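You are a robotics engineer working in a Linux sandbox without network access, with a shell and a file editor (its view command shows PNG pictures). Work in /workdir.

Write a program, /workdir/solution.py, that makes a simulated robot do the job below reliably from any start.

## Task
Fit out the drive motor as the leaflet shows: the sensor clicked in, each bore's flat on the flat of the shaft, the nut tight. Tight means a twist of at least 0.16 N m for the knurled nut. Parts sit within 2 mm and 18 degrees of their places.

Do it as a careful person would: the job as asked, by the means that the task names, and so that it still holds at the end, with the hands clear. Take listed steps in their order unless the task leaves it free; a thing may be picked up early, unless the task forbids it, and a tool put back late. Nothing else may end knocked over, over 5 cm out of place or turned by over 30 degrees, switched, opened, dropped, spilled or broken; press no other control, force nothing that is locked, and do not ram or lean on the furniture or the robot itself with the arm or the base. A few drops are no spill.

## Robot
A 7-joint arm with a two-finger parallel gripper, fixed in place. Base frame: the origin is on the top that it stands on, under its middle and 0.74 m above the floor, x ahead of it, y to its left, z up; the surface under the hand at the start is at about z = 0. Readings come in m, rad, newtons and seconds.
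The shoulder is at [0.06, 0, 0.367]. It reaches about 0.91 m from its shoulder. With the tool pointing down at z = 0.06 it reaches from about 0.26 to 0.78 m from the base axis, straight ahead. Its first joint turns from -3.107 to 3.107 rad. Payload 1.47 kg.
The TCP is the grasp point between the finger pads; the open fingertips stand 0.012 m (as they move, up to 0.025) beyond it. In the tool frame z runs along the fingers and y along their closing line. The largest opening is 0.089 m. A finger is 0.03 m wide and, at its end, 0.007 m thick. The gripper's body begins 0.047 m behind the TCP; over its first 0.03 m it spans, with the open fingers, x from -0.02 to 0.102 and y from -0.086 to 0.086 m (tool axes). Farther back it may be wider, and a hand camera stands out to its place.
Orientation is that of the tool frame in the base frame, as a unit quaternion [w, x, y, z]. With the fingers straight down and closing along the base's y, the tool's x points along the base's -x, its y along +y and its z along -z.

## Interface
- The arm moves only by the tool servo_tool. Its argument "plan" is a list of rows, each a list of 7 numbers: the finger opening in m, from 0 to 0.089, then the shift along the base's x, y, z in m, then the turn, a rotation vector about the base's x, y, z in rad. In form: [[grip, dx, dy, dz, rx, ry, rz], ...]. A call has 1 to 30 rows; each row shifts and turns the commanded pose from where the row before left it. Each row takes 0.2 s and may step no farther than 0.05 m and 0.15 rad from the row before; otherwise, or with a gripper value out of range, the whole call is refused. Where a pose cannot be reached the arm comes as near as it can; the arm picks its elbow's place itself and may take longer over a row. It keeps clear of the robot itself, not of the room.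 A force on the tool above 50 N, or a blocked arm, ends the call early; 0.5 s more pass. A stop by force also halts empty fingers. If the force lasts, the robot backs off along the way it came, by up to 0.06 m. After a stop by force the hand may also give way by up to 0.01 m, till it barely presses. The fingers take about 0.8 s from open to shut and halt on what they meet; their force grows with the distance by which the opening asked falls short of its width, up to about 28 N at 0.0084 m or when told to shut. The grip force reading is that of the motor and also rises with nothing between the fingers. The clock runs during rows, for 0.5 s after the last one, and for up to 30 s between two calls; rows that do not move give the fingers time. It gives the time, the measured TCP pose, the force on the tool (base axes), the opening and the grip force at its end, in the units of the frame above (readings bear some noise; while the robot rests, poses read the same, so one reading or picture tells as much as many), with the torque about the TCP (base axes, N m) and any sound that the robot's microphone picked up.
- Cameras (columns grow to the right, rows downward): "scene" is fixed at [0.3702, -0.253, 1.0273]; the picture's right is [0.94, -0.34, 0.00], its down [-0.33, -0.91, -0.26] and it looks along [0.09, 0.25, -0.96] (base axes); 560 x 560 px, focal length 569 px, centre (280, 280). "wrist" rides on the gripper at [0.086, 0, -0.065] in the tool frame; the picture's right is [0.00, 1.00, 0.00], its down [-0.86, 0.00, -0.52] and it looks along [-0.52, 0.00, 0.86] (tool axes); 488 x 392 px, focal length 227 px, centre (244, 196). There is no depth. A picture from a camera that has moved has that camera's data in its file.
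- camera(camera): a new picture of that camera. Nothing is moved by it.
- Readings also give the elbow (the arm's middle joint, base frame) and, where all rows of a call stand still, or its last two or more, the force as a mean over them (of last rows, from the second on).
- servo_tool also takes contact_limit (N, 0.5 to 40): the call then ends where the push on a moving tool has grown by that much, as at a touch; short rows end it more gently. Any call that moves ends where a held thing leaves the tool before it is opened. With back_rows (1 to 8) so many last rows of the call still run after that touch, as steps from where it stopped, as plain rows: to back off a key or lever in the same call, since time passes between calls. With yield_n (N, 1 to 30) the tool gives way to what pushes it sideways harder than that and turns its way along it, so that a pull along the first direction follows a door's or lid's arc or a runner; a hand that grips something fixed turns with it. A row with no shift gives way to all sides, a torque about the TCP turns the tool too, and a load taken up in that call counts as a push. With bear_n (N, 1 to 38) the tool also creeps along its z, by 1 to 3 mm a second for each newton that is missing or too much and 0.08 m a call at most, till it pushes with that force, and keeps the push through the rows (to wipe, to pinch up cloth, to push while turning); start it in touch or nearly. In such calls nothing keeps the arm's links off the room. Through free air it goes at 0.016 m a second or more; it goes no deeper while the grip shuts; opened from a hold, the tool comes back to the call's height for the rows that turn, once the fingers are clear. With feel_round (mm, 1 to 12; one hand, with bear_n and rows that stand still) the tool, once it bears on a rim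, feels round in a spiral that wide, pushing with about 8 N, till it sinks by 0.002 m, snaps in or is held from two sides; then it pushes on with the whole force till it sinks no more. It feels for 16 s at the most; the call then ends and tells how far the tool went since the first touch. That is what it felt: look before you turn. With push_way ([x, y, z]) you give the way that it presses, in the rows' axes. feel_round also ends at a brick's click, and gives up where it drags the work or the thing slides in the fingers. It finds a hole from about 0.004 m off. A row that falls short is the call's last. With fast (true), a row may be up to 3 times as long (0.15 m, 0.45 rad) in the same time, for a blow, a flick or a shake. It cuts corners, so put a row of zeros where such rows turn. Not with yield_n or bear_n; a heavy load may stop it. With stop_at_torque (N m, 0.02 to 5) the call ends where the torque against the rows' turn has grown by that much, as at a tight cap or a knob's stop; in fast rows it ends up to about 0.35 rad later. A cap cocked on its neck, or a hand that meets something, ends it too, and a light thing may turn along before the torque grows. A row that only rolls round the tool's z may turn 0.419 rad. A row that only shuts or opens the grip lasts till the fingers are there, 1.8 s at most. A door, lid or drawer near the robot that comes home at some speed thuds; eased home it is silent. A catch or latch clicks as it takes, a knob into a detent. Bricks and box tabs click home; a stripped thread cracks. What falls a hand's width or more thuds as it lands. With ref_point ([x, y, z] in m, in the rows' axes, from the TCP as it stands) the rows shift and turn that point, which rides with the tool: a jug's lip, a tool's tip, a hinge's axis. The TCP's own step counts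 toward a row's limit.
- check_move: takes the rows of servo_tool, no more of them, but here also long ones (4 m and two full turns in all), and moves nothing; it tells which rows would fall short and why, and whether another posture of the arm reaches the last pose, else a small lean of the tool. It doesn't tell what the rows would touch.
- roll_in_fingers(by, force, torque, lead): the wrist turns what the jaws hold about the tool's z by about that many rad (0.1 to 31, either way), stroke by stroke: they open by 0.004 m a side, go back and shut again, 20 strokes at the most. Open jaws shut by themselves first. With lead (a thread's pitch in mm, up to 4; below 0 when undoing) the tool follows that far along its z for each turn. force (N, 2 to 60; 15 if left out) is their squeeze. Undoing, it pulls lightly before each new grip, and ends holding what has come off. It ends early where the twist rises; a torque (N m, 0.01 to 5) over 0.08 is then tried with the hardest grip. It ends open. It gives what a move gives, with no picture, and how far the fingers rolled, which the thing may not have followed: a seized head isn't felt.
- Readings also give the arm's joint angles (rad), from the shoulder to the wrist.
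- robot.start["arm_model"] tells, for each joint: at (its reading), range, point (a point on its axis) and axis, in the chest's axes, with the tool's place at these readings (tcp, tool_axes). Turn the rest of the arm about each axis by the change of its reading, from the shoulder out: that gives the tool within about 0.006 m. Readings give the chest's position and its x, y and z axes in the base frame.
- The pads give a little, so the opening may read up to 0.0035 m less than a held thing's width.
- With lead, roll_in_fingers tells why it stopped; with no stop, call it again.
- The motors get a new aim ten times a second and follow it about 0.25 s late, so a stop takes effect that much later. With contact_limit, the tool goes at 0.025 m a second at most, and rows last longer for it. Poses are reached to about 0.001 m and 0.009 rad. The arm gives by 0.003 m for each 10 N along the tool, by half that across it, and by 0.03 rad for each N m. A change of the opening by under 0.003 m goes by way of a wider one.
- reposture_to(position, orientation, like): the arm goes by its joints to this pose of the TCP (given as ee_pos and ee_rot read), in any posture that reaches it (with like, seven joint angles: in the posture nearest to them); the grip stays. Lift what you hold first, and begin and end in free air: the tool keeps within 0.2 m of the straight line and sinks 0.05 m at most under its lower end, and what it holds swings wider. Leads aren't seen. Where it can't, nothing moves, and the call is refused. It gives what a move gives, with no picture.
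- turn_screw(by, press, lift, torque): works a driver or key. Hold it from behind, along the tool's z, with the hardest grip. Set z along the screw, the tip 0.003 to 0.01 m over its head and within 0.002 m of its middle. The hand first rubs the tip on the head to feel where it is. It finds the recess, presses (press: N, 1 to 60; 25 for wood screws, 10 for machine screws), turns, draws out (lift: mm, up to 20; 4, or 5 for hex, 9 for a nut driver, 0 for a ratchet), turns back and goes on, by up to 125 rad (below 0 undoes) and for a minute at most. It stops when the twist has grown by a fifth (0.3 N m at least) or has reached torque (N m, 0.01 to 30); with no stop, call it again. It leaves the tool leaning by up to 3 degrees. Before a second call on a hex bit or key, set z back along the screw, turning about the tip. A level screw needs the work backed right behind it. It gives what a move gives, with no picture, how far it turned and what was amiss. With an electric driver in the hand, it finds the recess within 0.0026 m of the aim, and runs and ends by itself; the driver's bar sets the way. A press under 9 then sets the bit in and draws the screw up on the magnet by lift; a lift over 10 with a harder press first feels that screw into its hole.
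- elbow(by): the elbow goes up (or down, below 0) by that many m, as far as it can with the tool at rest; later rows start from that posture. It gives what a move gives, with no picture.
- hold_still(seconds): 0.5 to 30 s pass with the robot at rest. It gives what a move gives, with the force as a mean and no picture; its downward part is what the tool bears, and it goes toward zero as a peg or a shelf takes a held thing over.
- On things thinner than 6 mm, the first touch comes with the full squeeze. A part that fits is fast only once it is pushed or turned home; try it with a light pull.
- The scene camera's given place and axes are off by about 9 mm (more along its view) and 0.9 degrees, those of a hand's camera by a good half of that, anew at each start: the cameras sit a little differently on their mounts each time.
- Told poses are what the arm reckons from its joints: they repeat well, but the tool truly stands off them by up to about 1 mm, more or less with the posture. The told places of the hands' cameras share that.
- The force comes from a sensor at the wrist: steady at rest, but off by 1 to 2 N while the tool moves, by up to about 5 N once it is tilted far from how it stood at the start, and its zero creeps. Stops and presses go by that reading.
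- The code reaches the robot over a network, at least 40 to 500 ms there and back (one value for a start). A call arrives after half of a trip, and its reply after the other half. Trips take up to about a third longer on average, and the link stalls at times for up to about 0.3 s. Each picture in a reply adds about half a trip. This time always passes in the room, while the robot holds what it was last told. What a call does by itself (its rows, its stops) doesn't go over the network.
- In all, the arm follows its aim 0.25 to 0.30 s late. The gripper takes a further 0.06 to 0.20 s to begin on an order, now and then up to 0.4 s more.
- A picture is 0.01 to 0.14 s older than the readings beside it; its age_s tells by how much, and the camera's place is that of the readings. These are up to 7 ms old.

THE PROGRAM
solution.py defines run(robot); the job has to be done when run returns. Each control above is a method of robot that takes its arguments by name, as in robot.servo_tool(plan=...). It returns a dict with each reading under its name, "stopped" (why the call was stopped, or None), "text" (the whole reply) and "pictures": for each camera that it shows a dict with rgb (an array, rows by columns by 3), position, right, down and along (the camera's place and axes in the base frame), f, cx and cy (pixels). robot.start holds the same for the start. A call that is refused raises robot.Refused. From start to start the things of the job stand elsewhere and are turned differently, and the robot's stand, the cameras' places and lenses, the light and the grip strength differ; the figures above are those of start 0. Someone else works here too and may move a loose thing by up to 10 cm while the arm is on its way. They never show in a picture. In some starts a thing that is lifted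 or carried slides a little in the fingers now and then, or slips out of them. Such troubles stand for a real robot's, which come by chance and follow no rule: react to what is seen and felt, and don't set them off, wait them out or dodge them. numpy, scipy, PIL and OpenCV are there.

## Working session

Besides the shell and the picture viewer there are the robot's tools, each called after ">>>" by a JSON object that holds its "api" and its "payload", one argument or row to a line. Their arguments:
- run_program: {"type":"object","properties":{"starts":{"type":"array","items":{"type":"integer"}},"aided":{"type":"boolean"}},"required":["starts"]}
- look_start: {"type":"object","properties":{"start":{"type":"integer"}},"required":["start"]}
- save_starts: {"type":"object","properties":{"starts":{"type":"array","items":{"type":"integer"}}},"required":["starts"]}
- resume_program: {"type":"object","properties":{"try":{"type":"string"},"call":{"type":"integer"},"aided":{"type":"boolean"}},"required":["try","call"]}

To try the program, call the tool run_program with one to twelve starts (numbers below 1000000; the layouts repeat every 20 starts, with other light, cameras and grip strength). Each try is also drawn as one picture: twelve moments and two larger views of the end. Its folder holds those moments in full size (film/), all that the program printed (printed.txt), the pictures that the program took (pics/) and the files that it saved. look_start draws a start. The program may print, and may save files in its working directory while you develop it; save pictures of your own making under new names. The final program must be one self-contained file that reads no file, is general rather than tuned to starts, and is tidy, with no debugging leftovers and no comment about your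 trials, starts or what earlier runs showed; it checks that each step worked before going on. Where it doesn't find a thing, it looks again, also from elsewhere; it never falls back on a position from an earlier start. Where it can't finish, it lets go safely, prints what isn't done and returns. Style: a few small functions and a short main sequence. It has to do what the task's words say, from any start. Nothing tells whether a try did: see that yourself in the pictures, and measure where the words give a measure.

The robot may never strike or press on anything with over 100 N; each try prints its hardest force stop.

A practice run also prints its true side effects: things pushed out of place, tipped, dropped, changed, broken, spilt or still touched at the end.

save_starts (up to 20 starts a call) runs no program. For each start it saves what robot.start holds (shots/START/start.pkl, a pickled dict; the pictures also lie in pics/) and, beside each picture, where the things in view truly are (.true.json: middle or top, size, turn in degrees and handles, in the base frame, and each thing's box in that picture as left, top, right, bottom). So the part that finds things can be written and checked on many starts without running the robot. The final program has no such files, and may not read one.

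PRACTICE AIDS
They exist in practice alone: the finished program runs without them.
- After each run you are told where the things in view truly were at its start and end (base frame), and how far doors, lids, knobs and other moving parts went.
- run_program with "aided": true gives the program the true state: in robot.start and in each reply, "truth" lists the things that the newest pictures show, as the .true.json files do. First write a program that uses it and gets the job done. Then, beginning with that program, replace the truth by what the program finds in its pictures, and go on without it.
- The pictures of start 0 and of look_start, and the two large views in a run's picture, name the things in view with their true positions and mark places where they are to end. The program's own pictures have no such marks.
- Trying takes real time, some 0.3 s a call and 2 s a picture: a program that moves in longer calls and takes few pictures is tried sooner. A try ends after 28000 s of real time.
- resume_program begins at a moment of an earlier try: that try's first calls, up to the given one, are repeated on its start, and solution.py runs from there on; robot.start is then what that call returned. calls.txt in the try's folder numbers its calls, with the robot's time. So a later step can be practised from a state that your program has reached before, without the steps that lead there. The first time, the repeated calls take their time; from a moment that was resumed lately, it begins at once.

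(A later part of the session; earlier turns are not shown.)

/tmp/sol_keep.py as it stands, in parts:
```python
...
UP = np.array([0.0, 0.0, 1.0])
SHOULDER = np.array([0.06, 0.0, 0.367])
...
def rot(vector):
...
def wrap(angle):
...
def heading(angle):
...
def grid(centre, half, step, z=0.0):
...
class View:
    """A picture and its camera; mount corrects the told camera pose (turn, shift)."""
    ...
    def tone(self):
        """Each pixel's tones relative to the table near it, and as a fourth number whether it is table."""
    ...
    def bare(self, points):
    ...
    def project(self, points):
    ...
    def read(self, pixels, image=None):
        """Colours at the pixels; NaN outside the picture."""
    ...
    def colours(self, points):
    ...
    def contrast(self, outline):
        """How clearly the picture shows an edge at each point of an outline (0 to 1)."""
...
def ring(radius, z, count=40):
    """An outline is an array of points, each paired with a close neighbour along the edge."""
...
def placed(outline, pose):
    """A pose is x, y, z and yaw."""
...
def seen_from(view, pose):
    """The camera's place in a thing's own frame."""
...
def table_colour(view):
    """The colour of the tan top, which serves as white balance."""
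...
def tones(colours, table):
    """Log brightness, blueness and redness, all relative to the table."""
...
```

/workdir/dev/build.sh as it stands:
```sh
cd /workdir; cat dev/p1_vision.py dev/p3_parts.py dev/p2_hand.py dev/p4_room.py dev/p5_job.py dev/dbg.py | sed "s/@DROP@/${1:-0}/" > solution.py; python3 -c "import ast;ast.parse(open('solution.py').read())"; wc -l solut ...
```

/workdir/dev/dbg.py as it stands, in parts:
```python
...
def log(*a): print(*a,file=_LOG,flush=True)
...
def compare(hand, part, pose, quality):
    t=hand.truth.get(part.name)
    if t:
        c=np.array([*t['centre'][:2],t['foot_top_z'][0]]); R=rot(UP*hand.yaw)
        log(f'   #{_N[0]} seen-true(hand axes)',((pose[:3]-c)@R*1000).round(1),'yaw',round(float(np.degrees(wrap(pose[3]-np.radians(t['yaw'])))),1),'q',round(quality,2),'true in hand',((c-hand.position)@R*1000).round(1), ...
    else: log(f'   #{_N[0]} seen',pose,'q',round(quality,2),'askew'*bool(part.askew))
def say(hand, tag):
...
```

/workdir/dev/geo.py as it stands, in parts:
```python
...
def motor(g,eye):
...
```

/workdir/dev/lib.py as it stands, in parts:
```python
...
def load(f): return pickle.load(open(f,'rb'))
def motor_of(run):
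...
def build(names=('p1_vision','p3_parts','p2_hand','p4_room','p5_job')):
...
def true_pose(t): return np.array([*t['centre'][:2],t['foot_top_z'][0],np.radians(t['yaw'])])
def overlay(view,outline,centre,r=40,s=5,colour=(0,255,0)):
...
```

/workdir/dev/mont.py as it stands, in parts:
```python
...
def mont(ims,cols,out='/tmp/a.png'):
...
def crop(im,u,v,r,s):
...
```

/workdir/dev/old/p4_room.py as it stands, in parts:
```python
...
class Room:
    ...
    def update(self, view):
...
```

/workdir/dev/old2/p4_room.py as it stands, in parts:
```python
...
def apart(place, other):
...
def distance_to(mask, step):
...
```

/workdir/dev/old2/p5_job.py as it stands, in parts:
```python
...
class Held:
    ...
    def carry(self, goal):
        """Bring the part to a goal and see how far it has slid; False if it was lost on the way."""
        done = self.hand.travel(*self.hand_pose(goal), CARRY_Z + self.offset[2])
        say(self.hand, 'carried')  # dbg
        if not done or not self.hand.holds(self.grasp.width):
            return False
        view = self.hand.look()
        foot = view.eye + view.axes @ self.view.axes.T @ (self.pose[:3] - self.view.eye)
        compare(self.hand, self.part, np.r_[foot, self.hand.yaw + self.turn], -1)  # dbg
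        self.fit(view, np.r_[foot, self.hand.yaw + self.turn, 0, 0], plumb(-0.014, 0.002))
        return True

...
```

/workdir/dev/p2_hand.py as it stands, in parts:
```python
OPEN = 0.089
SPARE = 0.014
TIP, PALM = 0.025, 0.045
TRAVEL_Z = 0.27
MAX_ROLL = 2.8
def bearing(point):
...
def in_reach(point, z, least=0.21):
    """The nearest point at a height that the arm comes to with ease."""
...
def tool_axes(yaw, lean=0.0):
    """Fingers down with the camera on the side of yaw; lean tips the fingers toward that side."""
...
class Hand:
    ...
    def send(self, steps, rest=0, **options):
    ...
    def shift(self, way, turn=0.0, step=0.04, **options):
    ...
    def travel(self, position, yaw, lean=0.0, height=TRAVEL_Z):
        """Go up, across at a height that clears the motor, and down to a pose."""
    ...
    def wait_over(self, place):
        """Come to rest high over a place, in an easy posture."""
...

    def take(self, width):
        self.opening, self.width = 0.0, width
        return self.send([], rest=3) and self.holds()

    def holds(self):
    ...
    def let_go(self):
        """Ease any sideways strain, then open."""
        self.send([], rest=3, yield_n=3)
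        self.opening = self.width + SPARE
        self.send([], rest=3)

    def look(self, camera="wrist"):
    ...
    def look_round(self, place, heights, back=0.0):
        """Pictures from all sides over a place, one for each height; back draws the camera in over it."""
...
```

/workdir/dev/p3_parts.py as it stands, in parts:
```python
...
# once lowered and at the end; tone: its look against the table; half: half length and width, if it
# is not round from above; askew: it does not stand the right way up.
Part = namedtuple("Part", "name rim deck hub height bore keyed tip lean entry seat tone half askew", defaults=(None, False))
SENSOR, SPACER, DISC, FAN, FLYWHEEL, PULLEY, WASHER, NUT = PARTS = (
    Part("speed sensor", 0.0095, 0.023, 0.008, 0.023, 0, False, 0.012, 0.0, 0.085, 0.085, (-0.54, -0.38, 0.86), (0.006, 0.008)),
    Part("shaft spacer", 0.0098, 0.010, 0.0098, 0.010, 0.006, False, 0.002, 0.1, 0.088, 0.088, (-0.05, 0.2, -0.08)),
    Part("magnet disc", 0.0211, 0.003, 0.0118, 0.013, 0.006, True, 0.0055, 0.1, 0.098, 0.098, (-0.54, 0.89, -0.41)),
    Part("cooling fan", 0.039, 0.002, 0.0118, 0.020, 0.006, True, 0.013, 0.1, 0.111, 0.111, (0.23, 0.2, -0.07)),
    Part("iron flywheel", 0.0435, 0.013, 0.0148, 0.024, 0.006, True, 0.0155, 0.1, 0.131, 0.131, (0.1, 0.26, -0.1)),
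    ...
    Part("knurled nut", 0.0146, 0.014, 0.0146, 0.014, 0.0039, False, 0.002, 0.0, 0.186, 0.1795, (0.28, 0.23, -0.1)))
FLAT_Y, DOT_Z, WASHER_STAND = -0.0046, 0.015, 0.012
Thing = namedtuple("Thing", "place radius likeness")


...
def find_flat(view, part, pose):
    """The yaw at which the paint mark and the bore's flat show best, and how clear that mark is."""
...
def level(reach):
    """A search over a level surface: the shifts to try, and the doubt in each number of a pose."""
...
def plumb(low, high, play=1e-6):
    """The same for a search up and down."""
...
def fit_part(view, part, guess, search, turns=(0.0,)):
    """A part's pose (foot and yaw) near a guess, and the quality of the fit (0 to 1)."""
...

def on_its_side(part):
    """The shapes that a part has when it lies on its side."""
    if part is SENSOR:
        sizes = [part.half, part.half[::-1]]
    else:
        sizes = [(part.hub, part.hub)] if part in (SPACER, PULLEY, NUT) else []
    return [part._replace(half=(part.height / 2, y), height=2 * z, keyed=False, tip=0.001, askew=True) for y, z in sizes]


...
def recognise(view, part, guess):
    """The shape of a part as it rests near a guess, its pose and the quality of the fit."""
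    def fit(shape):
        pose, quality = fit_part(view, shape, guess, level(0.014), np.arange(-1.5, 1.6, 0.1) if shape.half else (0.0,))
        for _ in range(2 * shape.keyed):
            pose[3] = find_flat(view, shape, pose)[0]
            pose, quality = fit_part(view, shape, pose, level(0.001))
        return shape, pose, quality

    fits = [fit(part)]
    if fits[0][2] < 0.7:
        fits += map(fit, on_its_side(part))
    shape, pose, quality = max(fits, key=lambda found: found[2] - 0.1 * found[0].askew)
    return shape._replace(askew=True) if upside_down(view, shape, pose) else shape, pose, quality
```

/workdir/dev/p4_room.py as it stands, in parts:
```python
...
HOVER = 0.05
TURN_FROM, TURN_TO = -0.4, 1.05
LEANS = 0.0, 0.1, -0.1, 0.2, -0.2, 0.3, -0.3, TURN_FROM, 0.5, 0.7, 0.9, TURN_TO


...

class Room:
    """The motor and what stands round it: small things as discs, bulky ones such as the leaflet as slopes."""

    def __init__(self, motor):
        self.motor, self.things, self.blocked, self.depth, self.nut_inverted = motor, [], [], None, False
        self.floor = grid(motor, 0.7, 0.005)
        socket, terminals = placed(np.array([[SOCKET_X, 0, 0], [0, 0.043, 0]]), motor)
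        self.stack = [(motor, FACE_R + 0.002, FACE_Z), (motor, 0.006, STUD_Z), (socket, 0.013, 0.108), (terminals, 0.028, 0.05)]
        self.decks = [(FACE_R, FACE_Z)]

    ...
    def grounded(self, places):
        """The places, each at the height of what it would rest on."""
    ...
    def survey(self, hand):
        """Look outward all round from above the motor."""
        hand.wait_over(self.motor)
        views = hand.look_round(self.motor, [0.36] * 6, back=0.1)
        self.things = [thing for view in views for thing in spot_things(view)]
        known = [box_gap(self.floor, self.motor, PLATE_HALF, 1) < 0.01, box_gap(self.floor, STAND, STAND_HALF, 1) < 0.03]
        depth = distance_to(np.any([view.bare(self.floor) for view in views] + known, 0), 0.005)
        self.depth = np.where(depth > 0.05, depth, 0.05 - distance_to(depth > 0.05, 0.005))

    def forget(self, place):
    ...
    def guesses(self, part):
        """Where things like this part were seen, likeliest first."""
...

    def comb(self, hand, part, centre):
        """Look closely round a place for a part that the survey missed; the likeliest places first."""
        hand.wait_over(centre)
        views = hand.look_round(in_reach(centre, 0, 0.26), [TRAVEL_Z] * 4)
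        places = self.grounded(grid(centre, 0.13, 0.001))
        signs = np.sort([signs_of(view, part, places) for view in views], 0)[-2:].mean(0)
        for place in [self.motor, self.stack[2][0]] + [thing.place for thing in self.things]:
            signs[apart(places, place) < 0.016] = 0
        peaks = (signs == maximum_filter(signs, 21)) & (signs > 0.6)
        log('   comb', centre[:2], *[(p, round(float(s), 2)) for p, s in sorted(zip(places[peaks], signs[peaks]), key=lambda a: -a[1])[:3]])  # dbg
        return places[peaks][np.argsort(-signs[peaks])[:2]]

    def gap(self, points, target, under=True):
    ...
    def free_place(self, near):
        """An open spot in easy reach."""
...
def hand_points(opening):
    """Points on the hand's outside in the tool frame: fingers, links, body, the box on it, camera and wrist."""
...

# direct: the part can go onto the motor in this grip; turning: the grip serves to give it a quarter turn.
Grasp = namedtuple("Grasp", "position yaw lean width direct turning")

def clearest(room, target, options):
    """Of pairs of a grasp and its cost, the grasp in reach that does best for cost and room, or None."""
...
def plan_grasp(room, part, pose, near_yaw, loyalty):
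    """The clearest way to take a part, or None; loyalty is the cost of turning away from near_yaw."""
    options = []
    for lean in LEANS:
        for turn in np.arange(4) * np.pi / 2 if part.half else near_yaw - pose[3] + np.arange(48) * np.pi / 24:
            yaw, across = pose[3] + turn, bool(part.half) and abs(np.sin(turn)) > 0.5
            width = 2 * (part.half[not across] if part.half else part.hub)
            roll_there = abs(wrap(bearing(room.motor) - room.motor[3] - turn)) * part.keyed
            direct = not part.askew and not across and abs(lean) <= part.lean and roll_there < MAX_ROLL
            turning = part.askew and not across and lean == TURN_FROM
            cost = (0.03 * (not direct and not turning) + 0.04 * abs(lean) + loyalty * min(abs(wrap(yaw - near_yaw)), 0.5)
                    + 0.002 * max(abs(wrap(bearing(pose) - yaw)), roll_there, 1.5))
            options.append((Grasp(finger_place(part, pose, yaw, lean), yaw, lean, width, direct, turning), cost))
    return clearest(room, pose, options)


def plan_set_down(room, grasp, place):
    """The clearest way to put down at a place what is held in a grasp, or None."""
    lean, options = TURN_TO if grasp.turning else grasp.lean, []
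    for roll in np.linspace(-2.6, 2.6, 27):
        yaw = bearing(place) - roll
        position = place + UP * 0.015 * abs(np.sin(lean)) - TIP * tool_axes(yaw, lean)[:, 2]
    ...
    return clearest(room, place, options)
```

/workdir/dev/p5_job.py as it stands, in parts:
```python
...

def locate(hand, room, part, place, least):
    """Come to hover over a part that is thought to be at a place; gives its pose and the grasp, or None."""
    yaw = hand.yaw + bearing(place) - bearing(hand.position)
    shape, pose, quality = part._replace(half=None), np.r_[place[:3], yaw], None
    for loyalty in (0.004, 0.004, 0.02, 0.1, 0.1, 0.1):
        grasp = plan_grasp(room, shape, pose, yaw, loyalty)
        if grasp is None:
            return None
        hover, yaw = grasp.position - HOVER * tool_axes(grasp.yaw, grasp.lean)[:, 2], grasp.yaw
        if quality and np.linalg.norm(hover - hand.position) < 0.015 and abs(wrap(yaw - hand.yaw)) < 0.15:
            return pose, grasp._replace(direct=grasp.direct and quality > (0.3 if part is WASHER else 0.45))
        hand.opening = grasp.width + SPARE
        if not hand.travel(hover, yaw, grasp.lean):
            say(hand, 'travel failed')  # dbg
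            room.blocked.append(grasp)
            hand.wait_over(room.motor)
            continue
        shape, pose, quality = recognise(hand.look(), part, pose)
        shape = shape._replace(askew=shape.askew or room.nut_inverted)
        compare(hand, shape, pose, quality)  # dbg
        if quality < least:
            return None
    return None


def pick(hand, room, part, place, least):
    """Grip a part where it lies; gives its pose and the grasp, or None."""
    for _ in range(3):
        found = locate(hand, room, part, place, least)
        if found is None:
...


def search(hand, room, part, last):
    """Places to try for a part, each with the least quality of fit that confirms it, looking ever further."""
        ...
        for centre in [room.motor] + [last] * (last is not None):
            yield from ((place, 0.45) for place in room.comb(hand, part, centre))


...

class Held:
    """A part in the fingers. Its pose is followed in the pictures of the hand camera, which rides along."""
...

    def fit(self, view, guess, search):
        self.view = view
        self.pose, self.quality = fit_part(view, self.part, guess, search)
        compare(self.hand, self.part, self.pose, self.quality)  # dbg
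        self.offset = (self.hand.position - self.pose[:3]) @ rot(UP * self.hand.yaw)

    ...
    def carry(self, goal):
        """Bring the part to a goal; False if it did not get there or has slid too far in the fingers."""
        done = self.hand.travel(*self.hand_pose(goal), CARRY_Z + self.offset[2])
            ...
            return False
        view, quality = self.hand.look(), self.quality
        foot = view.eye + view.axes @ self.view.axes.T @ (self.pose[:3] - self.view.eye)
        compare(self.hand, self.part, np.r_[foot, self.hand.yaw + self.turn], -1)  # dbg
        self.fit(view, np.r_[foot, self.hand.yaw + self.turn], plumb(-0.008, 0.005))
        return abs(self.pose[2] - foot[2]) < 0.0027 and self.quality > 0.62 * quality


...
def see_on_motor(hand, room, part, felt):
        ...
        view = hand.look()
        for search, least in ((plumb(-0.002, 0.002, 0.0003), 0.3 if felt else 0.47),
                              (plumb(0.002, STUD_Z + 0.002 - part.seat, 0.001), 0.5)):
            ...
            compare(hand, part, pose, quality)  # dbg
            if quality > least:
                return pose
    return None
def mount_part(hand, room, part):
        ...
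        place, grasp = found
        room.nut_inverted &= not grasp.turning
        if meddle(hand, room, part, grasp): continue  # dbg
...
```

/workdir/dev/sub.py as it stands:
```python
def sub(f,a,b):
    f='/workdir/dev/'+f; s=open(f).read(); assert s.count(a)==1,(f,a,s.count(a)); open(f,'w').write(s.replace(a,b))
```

View /tmp/a.png

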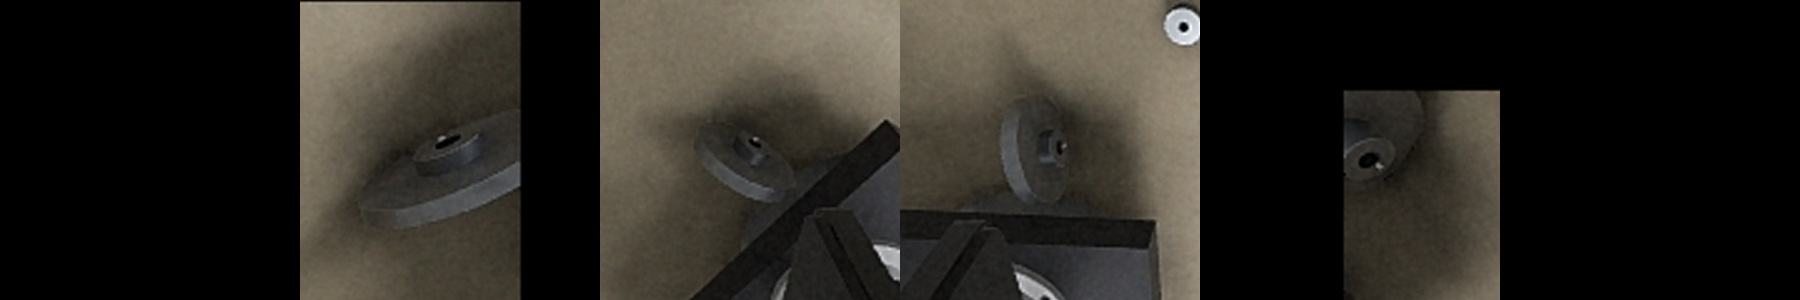

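```bash
cd /workdir; mkdir -p dev/old3; cp dev/p*.py dev/dbg.py dev/old3/; python3 - <<'E'
import sys; sys.path.insert(0,'/workdir/dev')
from sub import sub
# ---- parts
sub('p3_parts.py','''# is not round from above; askew: it does not stand the right way up.
Part = namedtuple("Part", "name rim deck hub height bore keyed tip lean entry seat tone half askew", defaults=(None, False))''',
'''# is not round from above; turn: if it is not upright, the hand's leans from and to that turn it over.
Part = namedtuple("Part", "name rim deck hub height bore keyed tip lean entry seat tone half turn", defaults=((), ()))''')
sub('p3_parts.py','FLAT_Y, DOT_Z, WASHER_STAND = -0.0046, 0.015, 0.012\n','FLAT_Y, DOT_Z, WASHER_STAND = -0.0046, 0.015, 0.012\nQUARTER_TURN, FLIP = (-0.4, 1.05), (-0.55, 1.5)\n')
s=open('/workdir/dev/p3_parts.py').read()
a=s.index('def on_its_side(part):')
s=s[:a]+'''def has_colour(view, part, pose):
    top = placed(ring((part.bore + part.hub) / 2, part.height)[:, 0], pose)
    return (abs(np.median(tones(view.colours(top), table_colour(view)), 0) - part.tone) < [1.0, 0.42, 0.42]).all()


def fallen_shapes(part):
    """The shapes that a part may have after a fall: hub down, or on its side."""
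    if part in (DISC, FAN):
        return [part._replace(hub=part.rim, keyed=False, tip=part.height - 0.008, turn=FLIP)]
    if part in (FLYWHEEL, WASHER):
        return []
    sizes = [part.half, part.half[::-1]] if part is SENSOR else [(part.hub, part.hub)]
    return [part._replace(half=(part.height / 2, y), height=2 * z, keyed=False, tip=0.001, turn=QUARTER_TURN)
            for y, z in sizes]


def upside_down(view, part, pose):
    """Whether the sensor's dot is at its low end, or the pulley's paint mark is missing."""
    if part is SENSOR:
        x = np.copysign(part.half[0], seen_from(view, pose)[0])
        high, low = view.colours(placed(np.array([[x, 0, DOT_Z], [x, 0, part.height - DOT_Z]]), pose))[:, 0]
        return low < 0.65 * high
    return part is PULLEY and find_flat(view, part, pose)[1] < 0.2


def recognise(views, part, guess):
    """The shape of a part as it rests near a guess, and its pose and quality of fit in the last view."""
    def fit(shape, reach):
        turns = np.arange(-1.5, 1.6, 0.1) if shape.half else (0.0,)
        pose, quality = fit_part(views[-1], shape, guess, level(reach), turns)
        for _ in range(2 * shape.keyed):
            pose[3] = find_flat(views[-1], shape, pose)[0]
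            pose, quality = fit_part(views[-1], shape, pose, level(0.001))
        return shape, pose, quality

    def support(found):
        shape, pose, quality = found
        return quality - 0.1 * bool(shape.turn) + sum(fit_part(v, shape, pose, level(0.003))[1] for v in views[:-1])

    fits = [fit(part, 0.014)]
    if fits[0][2] < 0.7:
        fits += [fit(shape, 0.02) for shape in fallen_shapes(part)]
    shape, pose, quality = max(fits, key=support)
    return shape._replace(turn=QUARTER_TURN) if upside_down(views[-1], shape, pose) else shape, pose, quality


def find_on_rim(views, part, near):
    """The pose of a wheel that stands on its rim near a place, with its hub toward the yaw, or None."""
    arcs = [ring(radius, x, 48)[3:22] for radius, x in ((part.rim, 0), (part.rim, part.deck), (part.hub, part.height))]
    outline = np.roll(np.vstack(arcs), 1, -1) + UP * part.rim
    places, yaws = grid(near, 0.06, 0.002).reshape(-1, 3), np.radians(np.arange(0, 360, 5))
    scores = np.array([np.mean([view.contrast(outline @ rot(UP * yaw).T + places[:, None, None]) for view in views], (0, 2))
                       for yaw in yaws])
    turn, place = np.unravel_index(scores.argmax(), scores.shape)
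    log('   note rim', places[place], yaws[turn].round(2), scores.max().round(2))  # dbg
    return np.r_[places[place], yaws[turn]] if scores.max() > 0.45 else None
'''
open('/workdir/dev/p3_parts.py','w').write(s)
# ---- room
sub('p4_room.py','''TURN_FROM, TURN_TO = -0.4, 1.05
LEANS = 0.0, 0.1, -0.1, 0.2, -0.2, 0.3, -0.3, TURN_FROM, 0.5, 0.7, 0.9, TURN_TO
''','''LEANS = 0.0, 0.1, -0.1, 0.2, -0.2, 0.3, -0.3, -0.4, 0.5, 0.7, 0.9, 1.05
''')
sub('p4_room.py','''        self.motor, self.things, self.blocked, self.depth, self.nut_inverted = motor, [], [], None, False
        self.floor = grid(motor, 0.7, 0.005)
''','''        self.motor, self.things, self.changes, self.blocked, self.nut_inverted = motor, [], [], [], False
        self.floor, self.depth, self.bare_at_first = grid(motor, 0.7, 0.005), None, None
''')
sub('p4_room.py','''        """Look outward all round from above the motor."""''','''        """Look outward all round from above the motor, and note where bare table has since been covered."""''')
sub('p4_room.py','''        depth = distance_to(np.any([view.bare(self.floor) for view in views] + known, 0), 0.005)
        self.depth = np.where(depth > 0.05, depth, 0.05 - distance_to(depth > 0.05, 0.005))
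''','''        bare = np.any([view.bare(self.floor) for view in views] + known, 0)
        depth = distance_to(bare, 0.005)
        self.depth = np.where(depth > 0.05, depth, 0.05 - distance_to(depth > 0.05, 0.005))
        if self.bare_at_first is None:
            self.bare_at_first = bare
        covered = self.bare_at_first & ~bare & (apart(self.floor, SHOULDER) < 0.75) & (apart(self.floor, self.motor) < 0.5)
        self.changes = best_places(self.floor, cv2.GaussianBlur(covered.astype(np.float32), (0, 0), 2), 0.3)
''')
sub('p4_room.py','''    def comb(self, hand, part, centre):
        """Look closely round a place for a part that the survey missed; the likeliest places first."""
        hand.wait_over(centre)
        views = hand.look_round(in_reach(centre, 0, 0.26), [TRAVEL_Z] * 4)
        places''','''    def comb(self, views, part, centre):
        """The likeliest places of a part that the survey missed, from close views round a centre."""
        places''')
sub('p4_room.py','''        peaks = (signs == maximum_filter(signs, 21)) & (signs > 0.6)
        log('   comb', centre[:2], *[(p, round(float(s), 2)) for p, s in sorted(zip(places[peaks], signs[peaks]), key=lambda a: -a[1])[:3]])  # dbg
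        return places[peaks][np.argsort(-signs[peaks])[:2]]
''','''        log('   comb', centre[:2], *best_places(places, signs, 0.6), signs.max().round(2))  # dbg
        return best_places(places, signs, 0.6)
''')
sub('p4_room.py','''class Room:
''','''def best_places(places, scores, least):
    """The places of the two highest peaks."""
    peaks = (scores == maximum_filter(scores, 21)) & (scores > least)
    return list(places[peaks][np.argsort(-scores[peaks])[:2]])


class Room:
''')
sub('p4_room.py','''# direct: the part can go onto the motor in this grip; turning: the grip serves to give it a quarter turn.
Grasp = namedtuple("Grasp", "position yaw lean width direct turning")''','''# direct: the part can go onto the motor in this grip; turn_to: the lean at which to put it down to turn it over.
Grasp = namedtuple("Grasp", "position yaw lean width direct turn_to", defaults=(False, None))''')
sub('p4_room.py','    for lean in LEANS:\n','    for lean in {*LEANS, *part.turn[:1]}:\n')
sub('p4_room.py','''            direct = not part.askew and not across and abs(lean) <= part.lean and roll_there < MAX_ROLL
            turning = part.askew and not across and lean == TURN_FROM
            cost = (0.03 * (not direct and not turning) +''','''            direct = not part.turn and not across and abs(lean) <= part.lean and roll_there < MAX_ROLL
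            turn_to = part.turn[1] if part.turn[:1] == (lean,) and not across else None
            cost = (0.04 * (not direct and not turn_to) +''')
sub('p4_room.py','yaw, lean, width, direct, turning), cost))','yaw, lean, width, direct, turn_to), cost))')
s=open('/workdir/dev/p4_room.py').read()
a=s.index('def plan_set_down(')
s=s[:a]+'''def plan_set_down(room, grasp, place, near_yaw):
    """The clearest way to put down at a place what is held in a grasp, or None."""
    lean, options = grasp.turn_to or grasp.lean, []
    for roll in np.linspace(-2.6, 2.6, 27):
        yaw = bearing(place) - roll
        position = place + UP * 0.015 * abs(np.sin(lean)) - TIP * tool_axes(yaw, lean)[:, 2]
        cost = 0.005 * abs(abs(roll) - 1.7 if lean > 0.45 else wrap(yaw - near_yaw))
        options.append((grasp._replace(position=position, yaw=yaw, lean=lean), cost))
    return clearest(room, place, options)
'''
open('/workdir/dev/p4_room.py','w').write(s)
# ---- job
s=open('/workdir/dev/p5_job.py').read()
a=s.index('def locate('); b=s.index('def pick(')
s=s[:a]+'''def locate(hand, room, part, place, least):
    """Come to hover over a part that is thought to be at a place; gives its pose and the grasp, or None."""
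    yaw = hand.yaw + bearing(place) - bearing(hand.position)
    shape, pose, quality, views = part._replace(half=()), np.r_[place[:3], yaw], 0.0, []
    for loyalty in (0.004, 0.01, 0.02, 0.1, 0.1, 0.1):
        grasp = plan_grasp(room, shape, pose, yaw, loyalty)
        if grasp is None:
            return None
        hover, yaw = grasp.position - HOVER * tool_axes(grasp.yaw, grasp.lean)[:, 2], grasp.yaw
        if views and np.linalg.norm(hover - hand.position) < 0.015 and abs(wrap(yaw - hand.yaw)) < 0.3:
            return pose, grasp._replace(direct=grasp.direct and quality > (0.3 if part is WASHER else 0.45))
        hand.open_for(grasp.width)
        if not hand.travel(hover, yaw, grasp.lean):
            say(hand, 'travel failed')  # dbg
            room.blocked.append(grasp)
            hand.wait_over(room.motor)
            continue
        views.append(hand.look())
        shape, pose, quality = recognise(views, part, pose)
        shape = shape._replace(turn=QUARTER_TURN) if room.nut_inverted else shape
        compare(hand, shape, pose, quality)  # dbg
        if quality < least:
            return None
        if part in (SPACER, PULLEY, NUT) and not shape.turn and quality < 0.65 and len(views) < 3:
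            yaw += np.copysign(np.pi / 2, wrap(bearing(pose) - yaw))  # it may be lying end on: look from the side
    return None


'''+s[b:]
a=s.index('def search('); b=s.index('class Held:')
s=s[:a]+'''def topple(hand, room, pose):
    """Push a wheel that stands on its rim over, so that it comes to lie hub up; gives that place."""
    way = heading(pose[3])
    start = pose[:3] + 0.045 * way + UP * (TIP + 0.07)
    grasp = clearest(room, pose, [(Grasp(start, pose[3] + turn, 0.0, 0.0), 0.0) for turn in np.arange(8) * np.pi / 4])
    if grasp is not None:
        hand.open_for(0.0)
        if hand.travel(start, grasp.yaw):
            hand.shift(-0.05 * way, step=0.004, contact_limit=8)
        say(hand, 'toppled')  # dbg
    return pose[:3] - FLYWHEEL.rim * way


def search(hand, room, part, last):
    """Places to try for a part, each with the least quality of fit that confirms it, looking ever further."""
    if last is not None:
        yield last, 0.22
    for _ in range(2):
        room.survey(hand)
        log('   note', hand.seen.get(part.name), room.changes)  # dbg
        yield from ((place, 0.22) for place in room.guesses(part))
        for centre in [*room.changes, room.motor] + [last] * (last is not None):
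            hand.wait_over(centre)
            views = hand.look_round(in_reach(centre, 0, 0.26), [TRAVEL_Z] * 4)
            yield from ((place, 0.45) for place in room.comb(views, part, centre))
            standing = find_on_rim(views, part, centre) if part is FLYWHEEL else None
            if standing is not None:
                yield topple(hand, room, standing), 0.22


def set_aside(hand, room, grasp):
    """Put the held part down on open table, where it can be taken in a better grip; gives that place."""
    place = room.free_place(hand.position)
    goal = plan_set_down(room, grasp, place, hand.yaw)
    log('   aside', place)  # dbg
    if abs(grasp.lean) > 0.45:
        hand.shift(-HOVER * hand.axes[:, 2])
    if goal is not None:
        hand.travel(goal.position + UP * 0.045, goal.yaw, goal.lean)
    say(hand, 'carried')  # dbg
    put_down(hand)
    return place


def put_down(hand):
    """Lower what is held as far as it or the leaning hand allows, let go and draw back."""
    if hand.holds():
        room_below = hand.position[2] + (hand_points(hand.width) @ hand.axes[2]).min()
        hand.shift(-UP * (room_below + (0.005 if hand.lean < 1.2 else -0.006)), step=0.004, contact_limit=4)
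        say(hand, 'set down')  # dbg
        hand.look()  # dbg
        hand.let_go()
        hand.shift(0.02 * UP - 0.04 * hand.axes[:, 2])


'''+s[b:]
open('/workdir/dev/p5_job.py','w').write(s)
sub('p5_job.py','''        hand.opening = grasp.width + SPARE
        hand.send([], rest=3)
''','''        hand.open_for(grasp.width)
        hand.send([], rest=3)
''')
sub('p2_hand.py','''    def take(self, width):''','''    def open_for(self, width):
        self.opening = min(width + SPARE, OPEN)

    def take(self, width):''')
sub('p2_hand.py','        self.opening = self.width + SPARE\n','        self.open_for(self.width)\n')
sub('p5_job.py','''    def fit(self, view, guess, search):
        self.view = view
        self.pose, self.quality = fit_part(view, self.part, guess, search)
        compare(self.hand, self.part, self.pose, self.quality)  # dbg
''','''    def fit(self, view, guess, *searches):
        """Of several searches, a later one counts only if it fits clearly better."""
        self.view, best = view, -1.0
        for pose, quality in (fit_part(view, self.part, guess, search) for search in searches):
            if quality > best + 0.08:
                self.pose, best = pose, quality
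        compare(self.hand, self.part, self.pose, best)  # dbg
''')
sub('p5_job.py','''        """Bring the part to a goal; False if it did not get there or has slid too far in the fingers."""''','''        """Bring the part to a goal and see whether it has slid down or aside; False if it did not get there."""''')
sub('p5_job.py','view, quality = self.hand.look(), self.quality','view = self.hand.look()')
sub('p5_job.py','''plumb(-0.008, 0.005))
        return abs(self.pose[2] - foot[2]) < 0.0027 and self.quality > 0.62 * quality
''','''plumb(-0.012, 0.002), level(0.009))
        return True
''')
sub('p5_job.py','0.3 if felt else 0.47','0.38 if felt else 0.47')
sub('p5_job.py','            if quality > least:\n                return pose','            if quality > least and has_colour(view, part, pose):\n                return pose')
sub('p5_job.py','room.nut_inverted &= not grasp.turning','room.nut_inverted &= not grasp.turn_to')
s=open('/workdir/dev/dbg.py').read().replace("bool(part.askew)","bool(part.turn)").replace("grasp.turning","grasp.turn_to").replace("shape._replace(askew=True)","shape._replace(turn=FLIP if part in (DISC,FAN) else (-0.4,1.17) if part is FLYWHEEL else QUARTER_TURN)")
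open('/workdir/dev/dbg.py','w').write(s)
E
grep -n "askew\|turning\|TURN_FROM\|TURN_TO" dev/p*.py; cat > /tmp/t6.py <<'E'
exec(open('/workdir/dev/lib.py').read()); build()
NAMES={p.name:p for p in PARTS}
t0=time.time(); n=0; bad=0
for run in sorted(glob.glob('runs/02[34]_*')+glob.glob('runs/019_*')):
    views=[]; prev=None; out=[]
    for f in sorted(glob.glob(run+'/d_*wrist*.pkl')):
        if not f.endswith('locate.pkl'): views=[]; continue
        d=load(f); part=NAMES[d['part']]; t=d['truth'].get(part.name)
        if t is None or apart(true_pose(t),np.array(d['read']['ee_pos']))>0.06: views=[]; continue
        tilt=t['tilt']
        if tilt<3 and part not in (DISC,FAN,PULLEY,SPACER,NUT): continue
        views.append(View(d['pic'],d['mount'])); g=true_pose(t)+[0.003,-0.003,0,1]; g[2]=max(g[2],0)*(tilt<3)
        sh,p,q=recognise(views[-3:],part,g); n+=1
        kind='up' if not sh.turn else 'flip' if sh.turn==FLIP else 'side' if sh.half else 'inv'
        want='up' if tilt<30 or (tilt>150 and part in (SPACER,NUT,WASHER)) else 'side' if tilt<150 else 'flip' if part in (DISC,FAN) else 'inv'
        if kind!=want or want!='up': out.append(f"{f.split('/')[-1][2:5]}{part.name.split()[1][:3]}:{want}{'' if kind==want else '!='+kind}/{len(views)}/{q:.2f}")
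    if out: print(run[5:],*out)
print(n,time.time()-t0)
E
python3 /tmp/t6.py
```

```text
dev/p2_hand.py:51:        """Go straight to a pose, turning the way that keeps the last joint in its range; a long turn begins first."""
dev/p4_room.py:151:    """The clearest way to take a part, or None; loyalty is the cost of turning away from near_yaw."""
023_start65 030dis:flip/1/0.81 032dis:flip/1/0.80 034dis:flip/1/0.70 042dis:flip/1/0.58 044dis:flip/1/0.70 046dis:flip/1/0.58 062dis:flip/1/0.73 064dis:flip/1/0.73 066dis:flip/1/0.72
023_start66 044pul:side/1/0.51 045pul:side/2/0.64 046pul:side/3/0.80 047pul:side/4/0.63
023_start67 023spa:up!=side/1/0.61 025spa:up!=side/1/0.88
024_start65 047pul:side/1/0.63 054pul:side/1/0.61 055pul:side/2/0.47 056pul:side/3/0.54 057pul:side/4/0.46 058pul:side/5/0.61 059pul:side/6/0.46 075pul:side/1/0.61 076pul:side/2/0.49 077pul:side/3/0.54 078pul:side/4/0.53 079pul:side/5/0.47 080pul:side/6/0.47 081pul:side/7/0.44 083pul:side/1/0.49 084pul:side/2/0.47 085pul:side/3/0.51 086pul:side/4/0.54 087pul:side/5/0.44 089pul:side/1/0.54 090pul:side/2/0.53 091pul:side!=up/3/0.30 092pul:side/4/0.46 094pul:side/1/0.46 095pul:side!=up/2/0.42 096pul:side/3/0.44 097pul:side/4/0.44
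186 103.42436075210571
```

```bash
cd /workdir; python3 - <<'E'
import sys; sys.path.insert(0,'/workdir/dev')
from sub import sub
sub('p5_job.py','''            yield from ((place, 0.45) for place in room.comb(views, part, centre))
            standing = find_on_rim(views, part, centre) if part is FLYWHEEL else None
            if standing is not None:
                yield topple(hand, room, standing), 0.22
''','''            standing = find_on_rim(views, part, centre) if part is FLYWHEEL else None
            if standing is not None:
                yield topple(hand, room, standing), 0.22
            yield from ((place, 0.45) for place in room.comb(views, part, centre))
''')
E
cat > /tmp/t7.py <<'E'
exec(open('/workdir/dev/lib.py').read())
src=''.join(open(f'/workdir/dev/{n}.py').read() for n in ('p1_vision','p3_parts','p2_hand','p4_room','p5_job')); log=print; exec(src)
class H:
    def wait_over(s,p): pass
    def look_round(s,*a,**k): return s.v
for run in sorted(glob.glob('runs/02[1-4]_*')):
    fs=sorted(glob.glob(run+'/d_*survey.pkl'))
    if len(fs)<12: continue
    room=Room(motor_of(run)[0]); out=[]
    for k in range(0,min(len(fs),24),6):
        ds=[load(f) for f in fs[k:k+6]]; h=H(); h.v=[View(d['pic'],d['mount']) for d in ds]; room.survey(h)
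        T={}; [T.update(d['truth']) for d in ds]
        def name(p):
            n=min(T,key=lambda n:apart(np.array(T[n]['centre']),p)); e=apart(np.array(T[n]['centre']),p)
            return f"{n.split()[1][:3]}{e*1000:.0f}" if e<0.06 else f"?{p[:2].round(2)}"
        if k: out.append((ds[0]['part'] or '').split()[1][:3]+':'+','.join(map(name,room.changes)))
    print(run[5:],*out)
fs=sorted(glob.glob('runs/024_start70/d_*comb.pkl'))
for k in (0,4):
    v=[View(load(f)['pic'],load(f)['mount']) for f in fs[k:k+4]]; t=time.time()
    print(find_on_rim(v,FLYWHEEL,np.array([0.2,-0.02,0])),find_on_rim(v,FLYWHEEL,np.array([0.3,-0.1,0])),find_on_rim(v,FLYWHEEL,np.array([0.46,-0.2,0])),time.time()-t)
print(load(fs[4])['truth']['iron flywheel'])
E
python3 /tmp/t7.py
```

```text
021_start45 dis: fly: fly:
021_start46 dis:dis14 pul: pul:
022_start48 sen:sen8 dis:dis11 dis:dis11
022_start49 sen: sen: spa:spa2
022_start50 spa: spa: pul:
023_start60 sen:sen6 spa:spa4,spa8
023_start62 sen:sen6
023_start63 dis:dis8 was:
023_start64 fly:fly15
023_start65 dis:dis5 dis:dis8
023_start66 pul:pul7
023_start67 spa: spa:
023_start68 nut:nut11
024_start65 pul:pul5 pul:pul5
024_start70 sen:sen11 fly:fly37 fly:fly37
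024_start71 sen:sen8
024_start77 fan:fan12
   note rim [ 0.2   -0.034  0.   ] 4.01 0.35
   note rim [ 0.24  -0.056  0.   ] 4.28 0.31
   note rim [ 0.48  -0.194  0.   ] 6.11 0.54
None None [ 0.48   -0.194   0.      6.1087] 64.63916730880737
   note rim [ 0.162 -0.076  0.   ] 3.58 0.32
   note rim [ 0.24 -0.08  0.  ] 3.93 0.22
   note rim [ 0.43  -0.254  0.   ] 0.61 0.61
None None [ 0.43   -0.254   0.      0.6109] 62.10434913635254
{'name': 'iron flywheel', 'centre': [0.184, -0.038, 0.041], 'size': [0.087, 0.088, 0.024], 'yaw': 11.0, 'tilt': 90, 'foot_top_z': [-0.016, 0.098]}
```

```bash
cd /workdir; python3 - <<'E'
exec(open('/workdir/dev/lib.py').read()); build()
fs=sorted(glob.glob('/workdir/runs/024_start70/d_*comb.pkl'))[4:8]
ims=[];bs=[]
for f in fs:
    d=load(f); v=View(d['pic'],d['mount']); ims.append(overlay(v,None,[0.184,-0.038,0.04],r=60,s=2.5))
    u,w=v.project(np.array([0.184,-0.038,0.04])); bs.append(crop((v.tone[...,3]*255).astype(np.uint8),u,w,60,2.5))
mont(ims+bs,4,'/tmp/a.png')
E
python3 dev/events.py runs/021_start45 | cut -c1-600
```

```text
021_start45 sensor0 askew0 aside | sensor1 askew0 aside | sensor2 askew90 aside | sensor3 askew180 aside | sensor4 askew90 aside | sensor5 f f | spacer0 askew0 aside | spacer1 | disc0 PUT p [0.475 0.217] | disc1 OFF[ 70.8 -48.8  -8. ] ([0.471, 0.225, 0.015], 0, 49) comb SLID[ 0.8 -2.2 -0.5  0. ]t1 | fan0 LEFT[0.49 0.42 0.25]row 1 q0.25 | fan1 | flywheel0 NOPLAN no put LEFT[0.41 0.28 0.26]row 9 q0.26 | flywheel1 q0.01 ([-0.075, 0.366, 0.041], 90, 82) comb comb ([-0.075, 0.366, 0.041], 90, 96) comb comb | pulley0 askew0 LEFT[0.25 0.41 0.13]row 7 | pulley1 askew180 OFF[145.7 -59.8  -8. ] ([0.391,
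```

View /tmp/a.png

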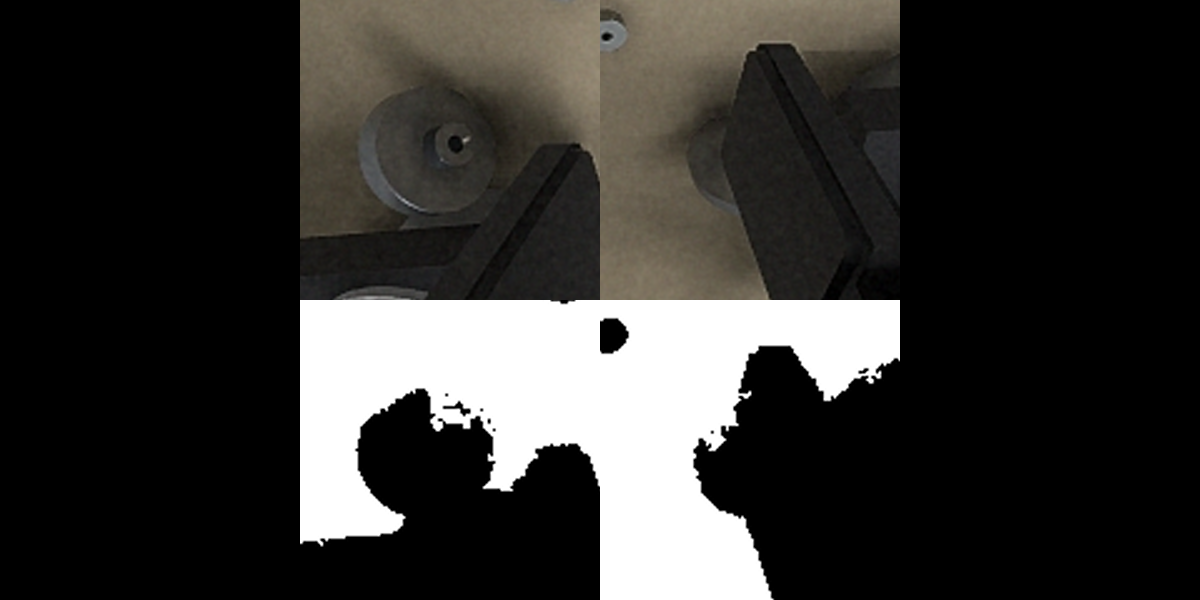

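```bash
cd /workdir; python3 - <<'E'
import sys; sys.path.insert(0,'/workdir/dev')
from sub import sub
s=open('/workdir/dev/p3_parts.py').read(); s=s[:s.index('\n\ndef find_on_rim(')]; open('/workdir/dev/p3_parts.py','w').write(s)
s=open('/workdir/dev/p5_job.py').read(); s=s[:s.index('def topple(')]+s[s.index('def search('):]; open('/workdir/dev/p5_job.py','w').write(s)
sub('p5_job.py','''            hand.wait_over(centre)
            views = hand.look_round(in_reach(centre, 0, 0.26), [TRAVEL_Z] * 4)
            standing = find_on_rim(views, part, centre) if part is FLYWHEEL else None
            if standing is not None:
                yield topple(hand, room, standing), 0.22
            yield from ((place, 0.45) for place in room.comb(views, part, centre))
''','''            yield from ((place, 0.45) for place in room.comb(hand, part, centre))
''')
sub('p5_job.py','''        yield from ((place, 0.22) for place in room.guesses(part))
''','''        yield from ((place, 0.22) for place in room.guesses(part))
        yield from ((room.grounded(place), 0.3) for place in room.changes)
''')
sub('p4_room.py','''    def comb(self, views, part, centre):
        """The likeliest places of a part that the survey missed, from close views round a centre."""
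''','''    def comb(self, hand, part, centre):
        """Look closely round a place for a part that the survey missed; the likeliest places first."""
        hand.wait_over(centre)
        views = hand.look_round(in_reach(centre, 0, 0.26), [TRAVEL_Z] * 4)
''')
sub('p4_room.py',' & (apart(self.floor, SHOULDER) < 0.75) & (apart(self.floor, self.motor) < 0.5)',' & (apart(self.floor, SHOULDER) < 0.8) & (apart(self.floor, self.motor) < 0.55)')
sub('p4_room.py',', defaults=(False, None))',')')
E
tail -5 dev/p3_parts.py | cut -c1-80; sh dev/build.sh 0; sh dev/build.sh --ttxxxx
```

```text
    fits = [fit(part, 0.014)]
    if fits[0][2] < 0.7:
        fits += [fit(shape, 0.02) for shape in fallen_shapes(part)]
    shape, pose, quality = max(fits, key=support)
    return shape._replace(turn=QUARTER_TURN) if upside_down(views[-1], shape, po
1038 solution.py
1038 solution.py
```

```bash
cd /workdir; cat > /tmp/t8.py <<'E'
exec(open('/workdir/dev/lib.py').read()); build()
NAMES={p.name:p for p in PARTS}
from collections import defaultdict
S=defaultdict(list)
for run in sorted(glob.glob('runs/02[1-4]_*')+glob.glob('runs/01[789]_*')):
    for f in sorted(glob.glob(run+'/d_*locate.pkl')):
        d=load(f); part=NAMES[d['part']]; t=d['truth'].get(part.name)
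        if t is None or apart(true_pose(t),np.array(d['read']['ee_pos']))>0.06: continue
        v=View(d['pic'],d['mount']); g=true_pose(t); sh=part
        if 30<t['tilt'] : g[2]=0; sh,g,q=recognise([v],part,g)
        top=placed(ring((sh.bore+sh.hub)/2,sh.height)[:,0],g)
        S[part.name+('*' if t['tilt']>30 else '')].append(np.median(tones(v.colours(top),table_colour(v)),0)-part.tone)
for n,a in sorted(S.items()): a=np.array(a); print(n,len(a),a.min(0).round(2),a.max(0).round(2))
E
python3 /tmp/t8.py
```

```text
belt pulley 49 [-1.51 -0.33 -0.21] [0.59 0.35 0.05]
belt pulley* 59 [-1.03 -0.57 -0.11] [0.26 0.62 0.11]
cooling fan 52 [ 0.1   0.   -0.03] [0.34 0.13 0.  ]
iron flywheel 62 [-0.67 -0.01 -0.03] [0.53 0.05 0.  ]
knurled nut 42 [-0.52 -0.01 -0.04] [0.56 0.11 0.04]
knurled nut* 25 [-0.73 -0.16 -0.02] [0.18 0.09 0.07]
magnet disc 84 [-0.31 -0.18 -0.35] [0.5  0.34 0.13]
magnet disc* 9 [-0.03 -0.14 -0.24] [0.43 0.23 0.12]
shaft spacer 55 [-0.84 -0.02 -0.05] [0.93 0.12 0.03]
shaft spacer* 9 [ 0.01 -0.15 -0.04] [0.71 0.11 0.06]
speed sensor 87 [-0.25 -0.13 -0.4 ] [0.58 0.34 0.35]
speed sensor* 29 [-0.89 -0.51 -0.51] [0.52 0.38 0.73]
thrust washer 43 [-1.05  0.01 -0.02] [0.81 0.09 0.03]
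thrust washer* 5 [ 0.02  0.02 -0.07] [0.45 0.09 0.01]
```

```bash
cd /workdir; ls dev runs | head -80; wc -l dev/p*.py; cat dev/build.sh; cat dev/lib.py
```

```text
dev:
base.py
build.sh
cl.sh
dbg.py
events.py
geo.py
lib.py
mont.py
old
old2
old3
p1_vision.py
p2_hand.py
p3_parts.py
p4_room.py
p5_job.py
show.sh
sub.py
tri.py

runs:
002_start15
003_start15
004_start15
005_start15
006_start15
007_start15
008_start15
009_start15
011_start0
011_start1
011_start2
011_start3
012_start24
012_start25
012_start26
012_start27
012_start28
012_start29
012_start30
012_start31
012_start32
012_start33
012_start34
013_start35
013_start36
013_start37
013_start38
013_start39
014_start0
014_start1
015_start1
015_start2
015_start3
016_start10
016_start11
016_start4
016_start5
016_start6
016_start7
016_start8
016_start9
017_start12
017_start13
017_start5
017_start8
018_start40
018_start41
018_start42
018_start43
019_start44
019_start47
020_start44
021_start45
021_start46
022_start48
022_start49
022_start50
023_start60
  255 dev/p1_vision.py
  136 dev/p2_hand.py
  148 dev/p3_parts.py
  176 dev/p4_room.py
  254 dev/p5_job.py
  969 total
cd /workdir; cat dev/p1_vision.py dev/p3_parts.py dev/p2_hand.py dev/p4_room.py dev/p5_job.py dev/dbg.py | sed "s/@DROP@/${1:-0}/" > solution.py; python3 -c "import ast;ast.parse(open('solution.py').read())"; wc -l solution.py
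import sys,pickle,glob,numpy as np,cv2,re,time
sys.path.insert(0,'/workdir/dev')
from mont import *
np.set_printoptions(precision=4, suppress=True, linewidth=200)
SURVEYS=sorted(glob.glob('/workdir/runs/01[123]_start*'))
def load(f): return pickle.load(open(f,'rb'))
def motor_of(run):
    for l in open(run+'/log.txt' if glob.glob(run+'/log.txt') else run+'/printed.txt'):
        if l.startswith('motor ['):
            a=re.findall(r'\[([^\]]*)\]',l); return np.array(a[0].split(),float),np.array(a[1].split(),float)
def truth_of(run):
    T={}
    for f in sorted(glob.glob(run+'/d_*.pkl')): T.update(load(f)['truth'])
    return T
def build(names=('p1_vision','p3_parts','p2_hand','p4_room','p5_job')):
    import re
    src=''.join(open(f'/workdir/dev/{n}.py').read() for n in names)
    exec(re.sub(r'.*# dbg\n','',src),globals())
def true_pose(t): return np.array([*t['centre'][:2],t['foot_top_z'][0],np.radians(t['yaw'])])
def overlay(view,outline,centre,r=40,s=5,colour=(0,255,0)):
    u,v=view.project(np.asarray(centre)); im=np.ascontiguousarray(crop(view.picture['rgb'],u,v,r,s))
    if outline is not None:
        for p in view.project(outline[:,0]): cv2.circle(im,(int(round((p[0]-u+r)*s)),int(round((p[1]-v+r)*s))),1,colour,-1)
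    return im
```

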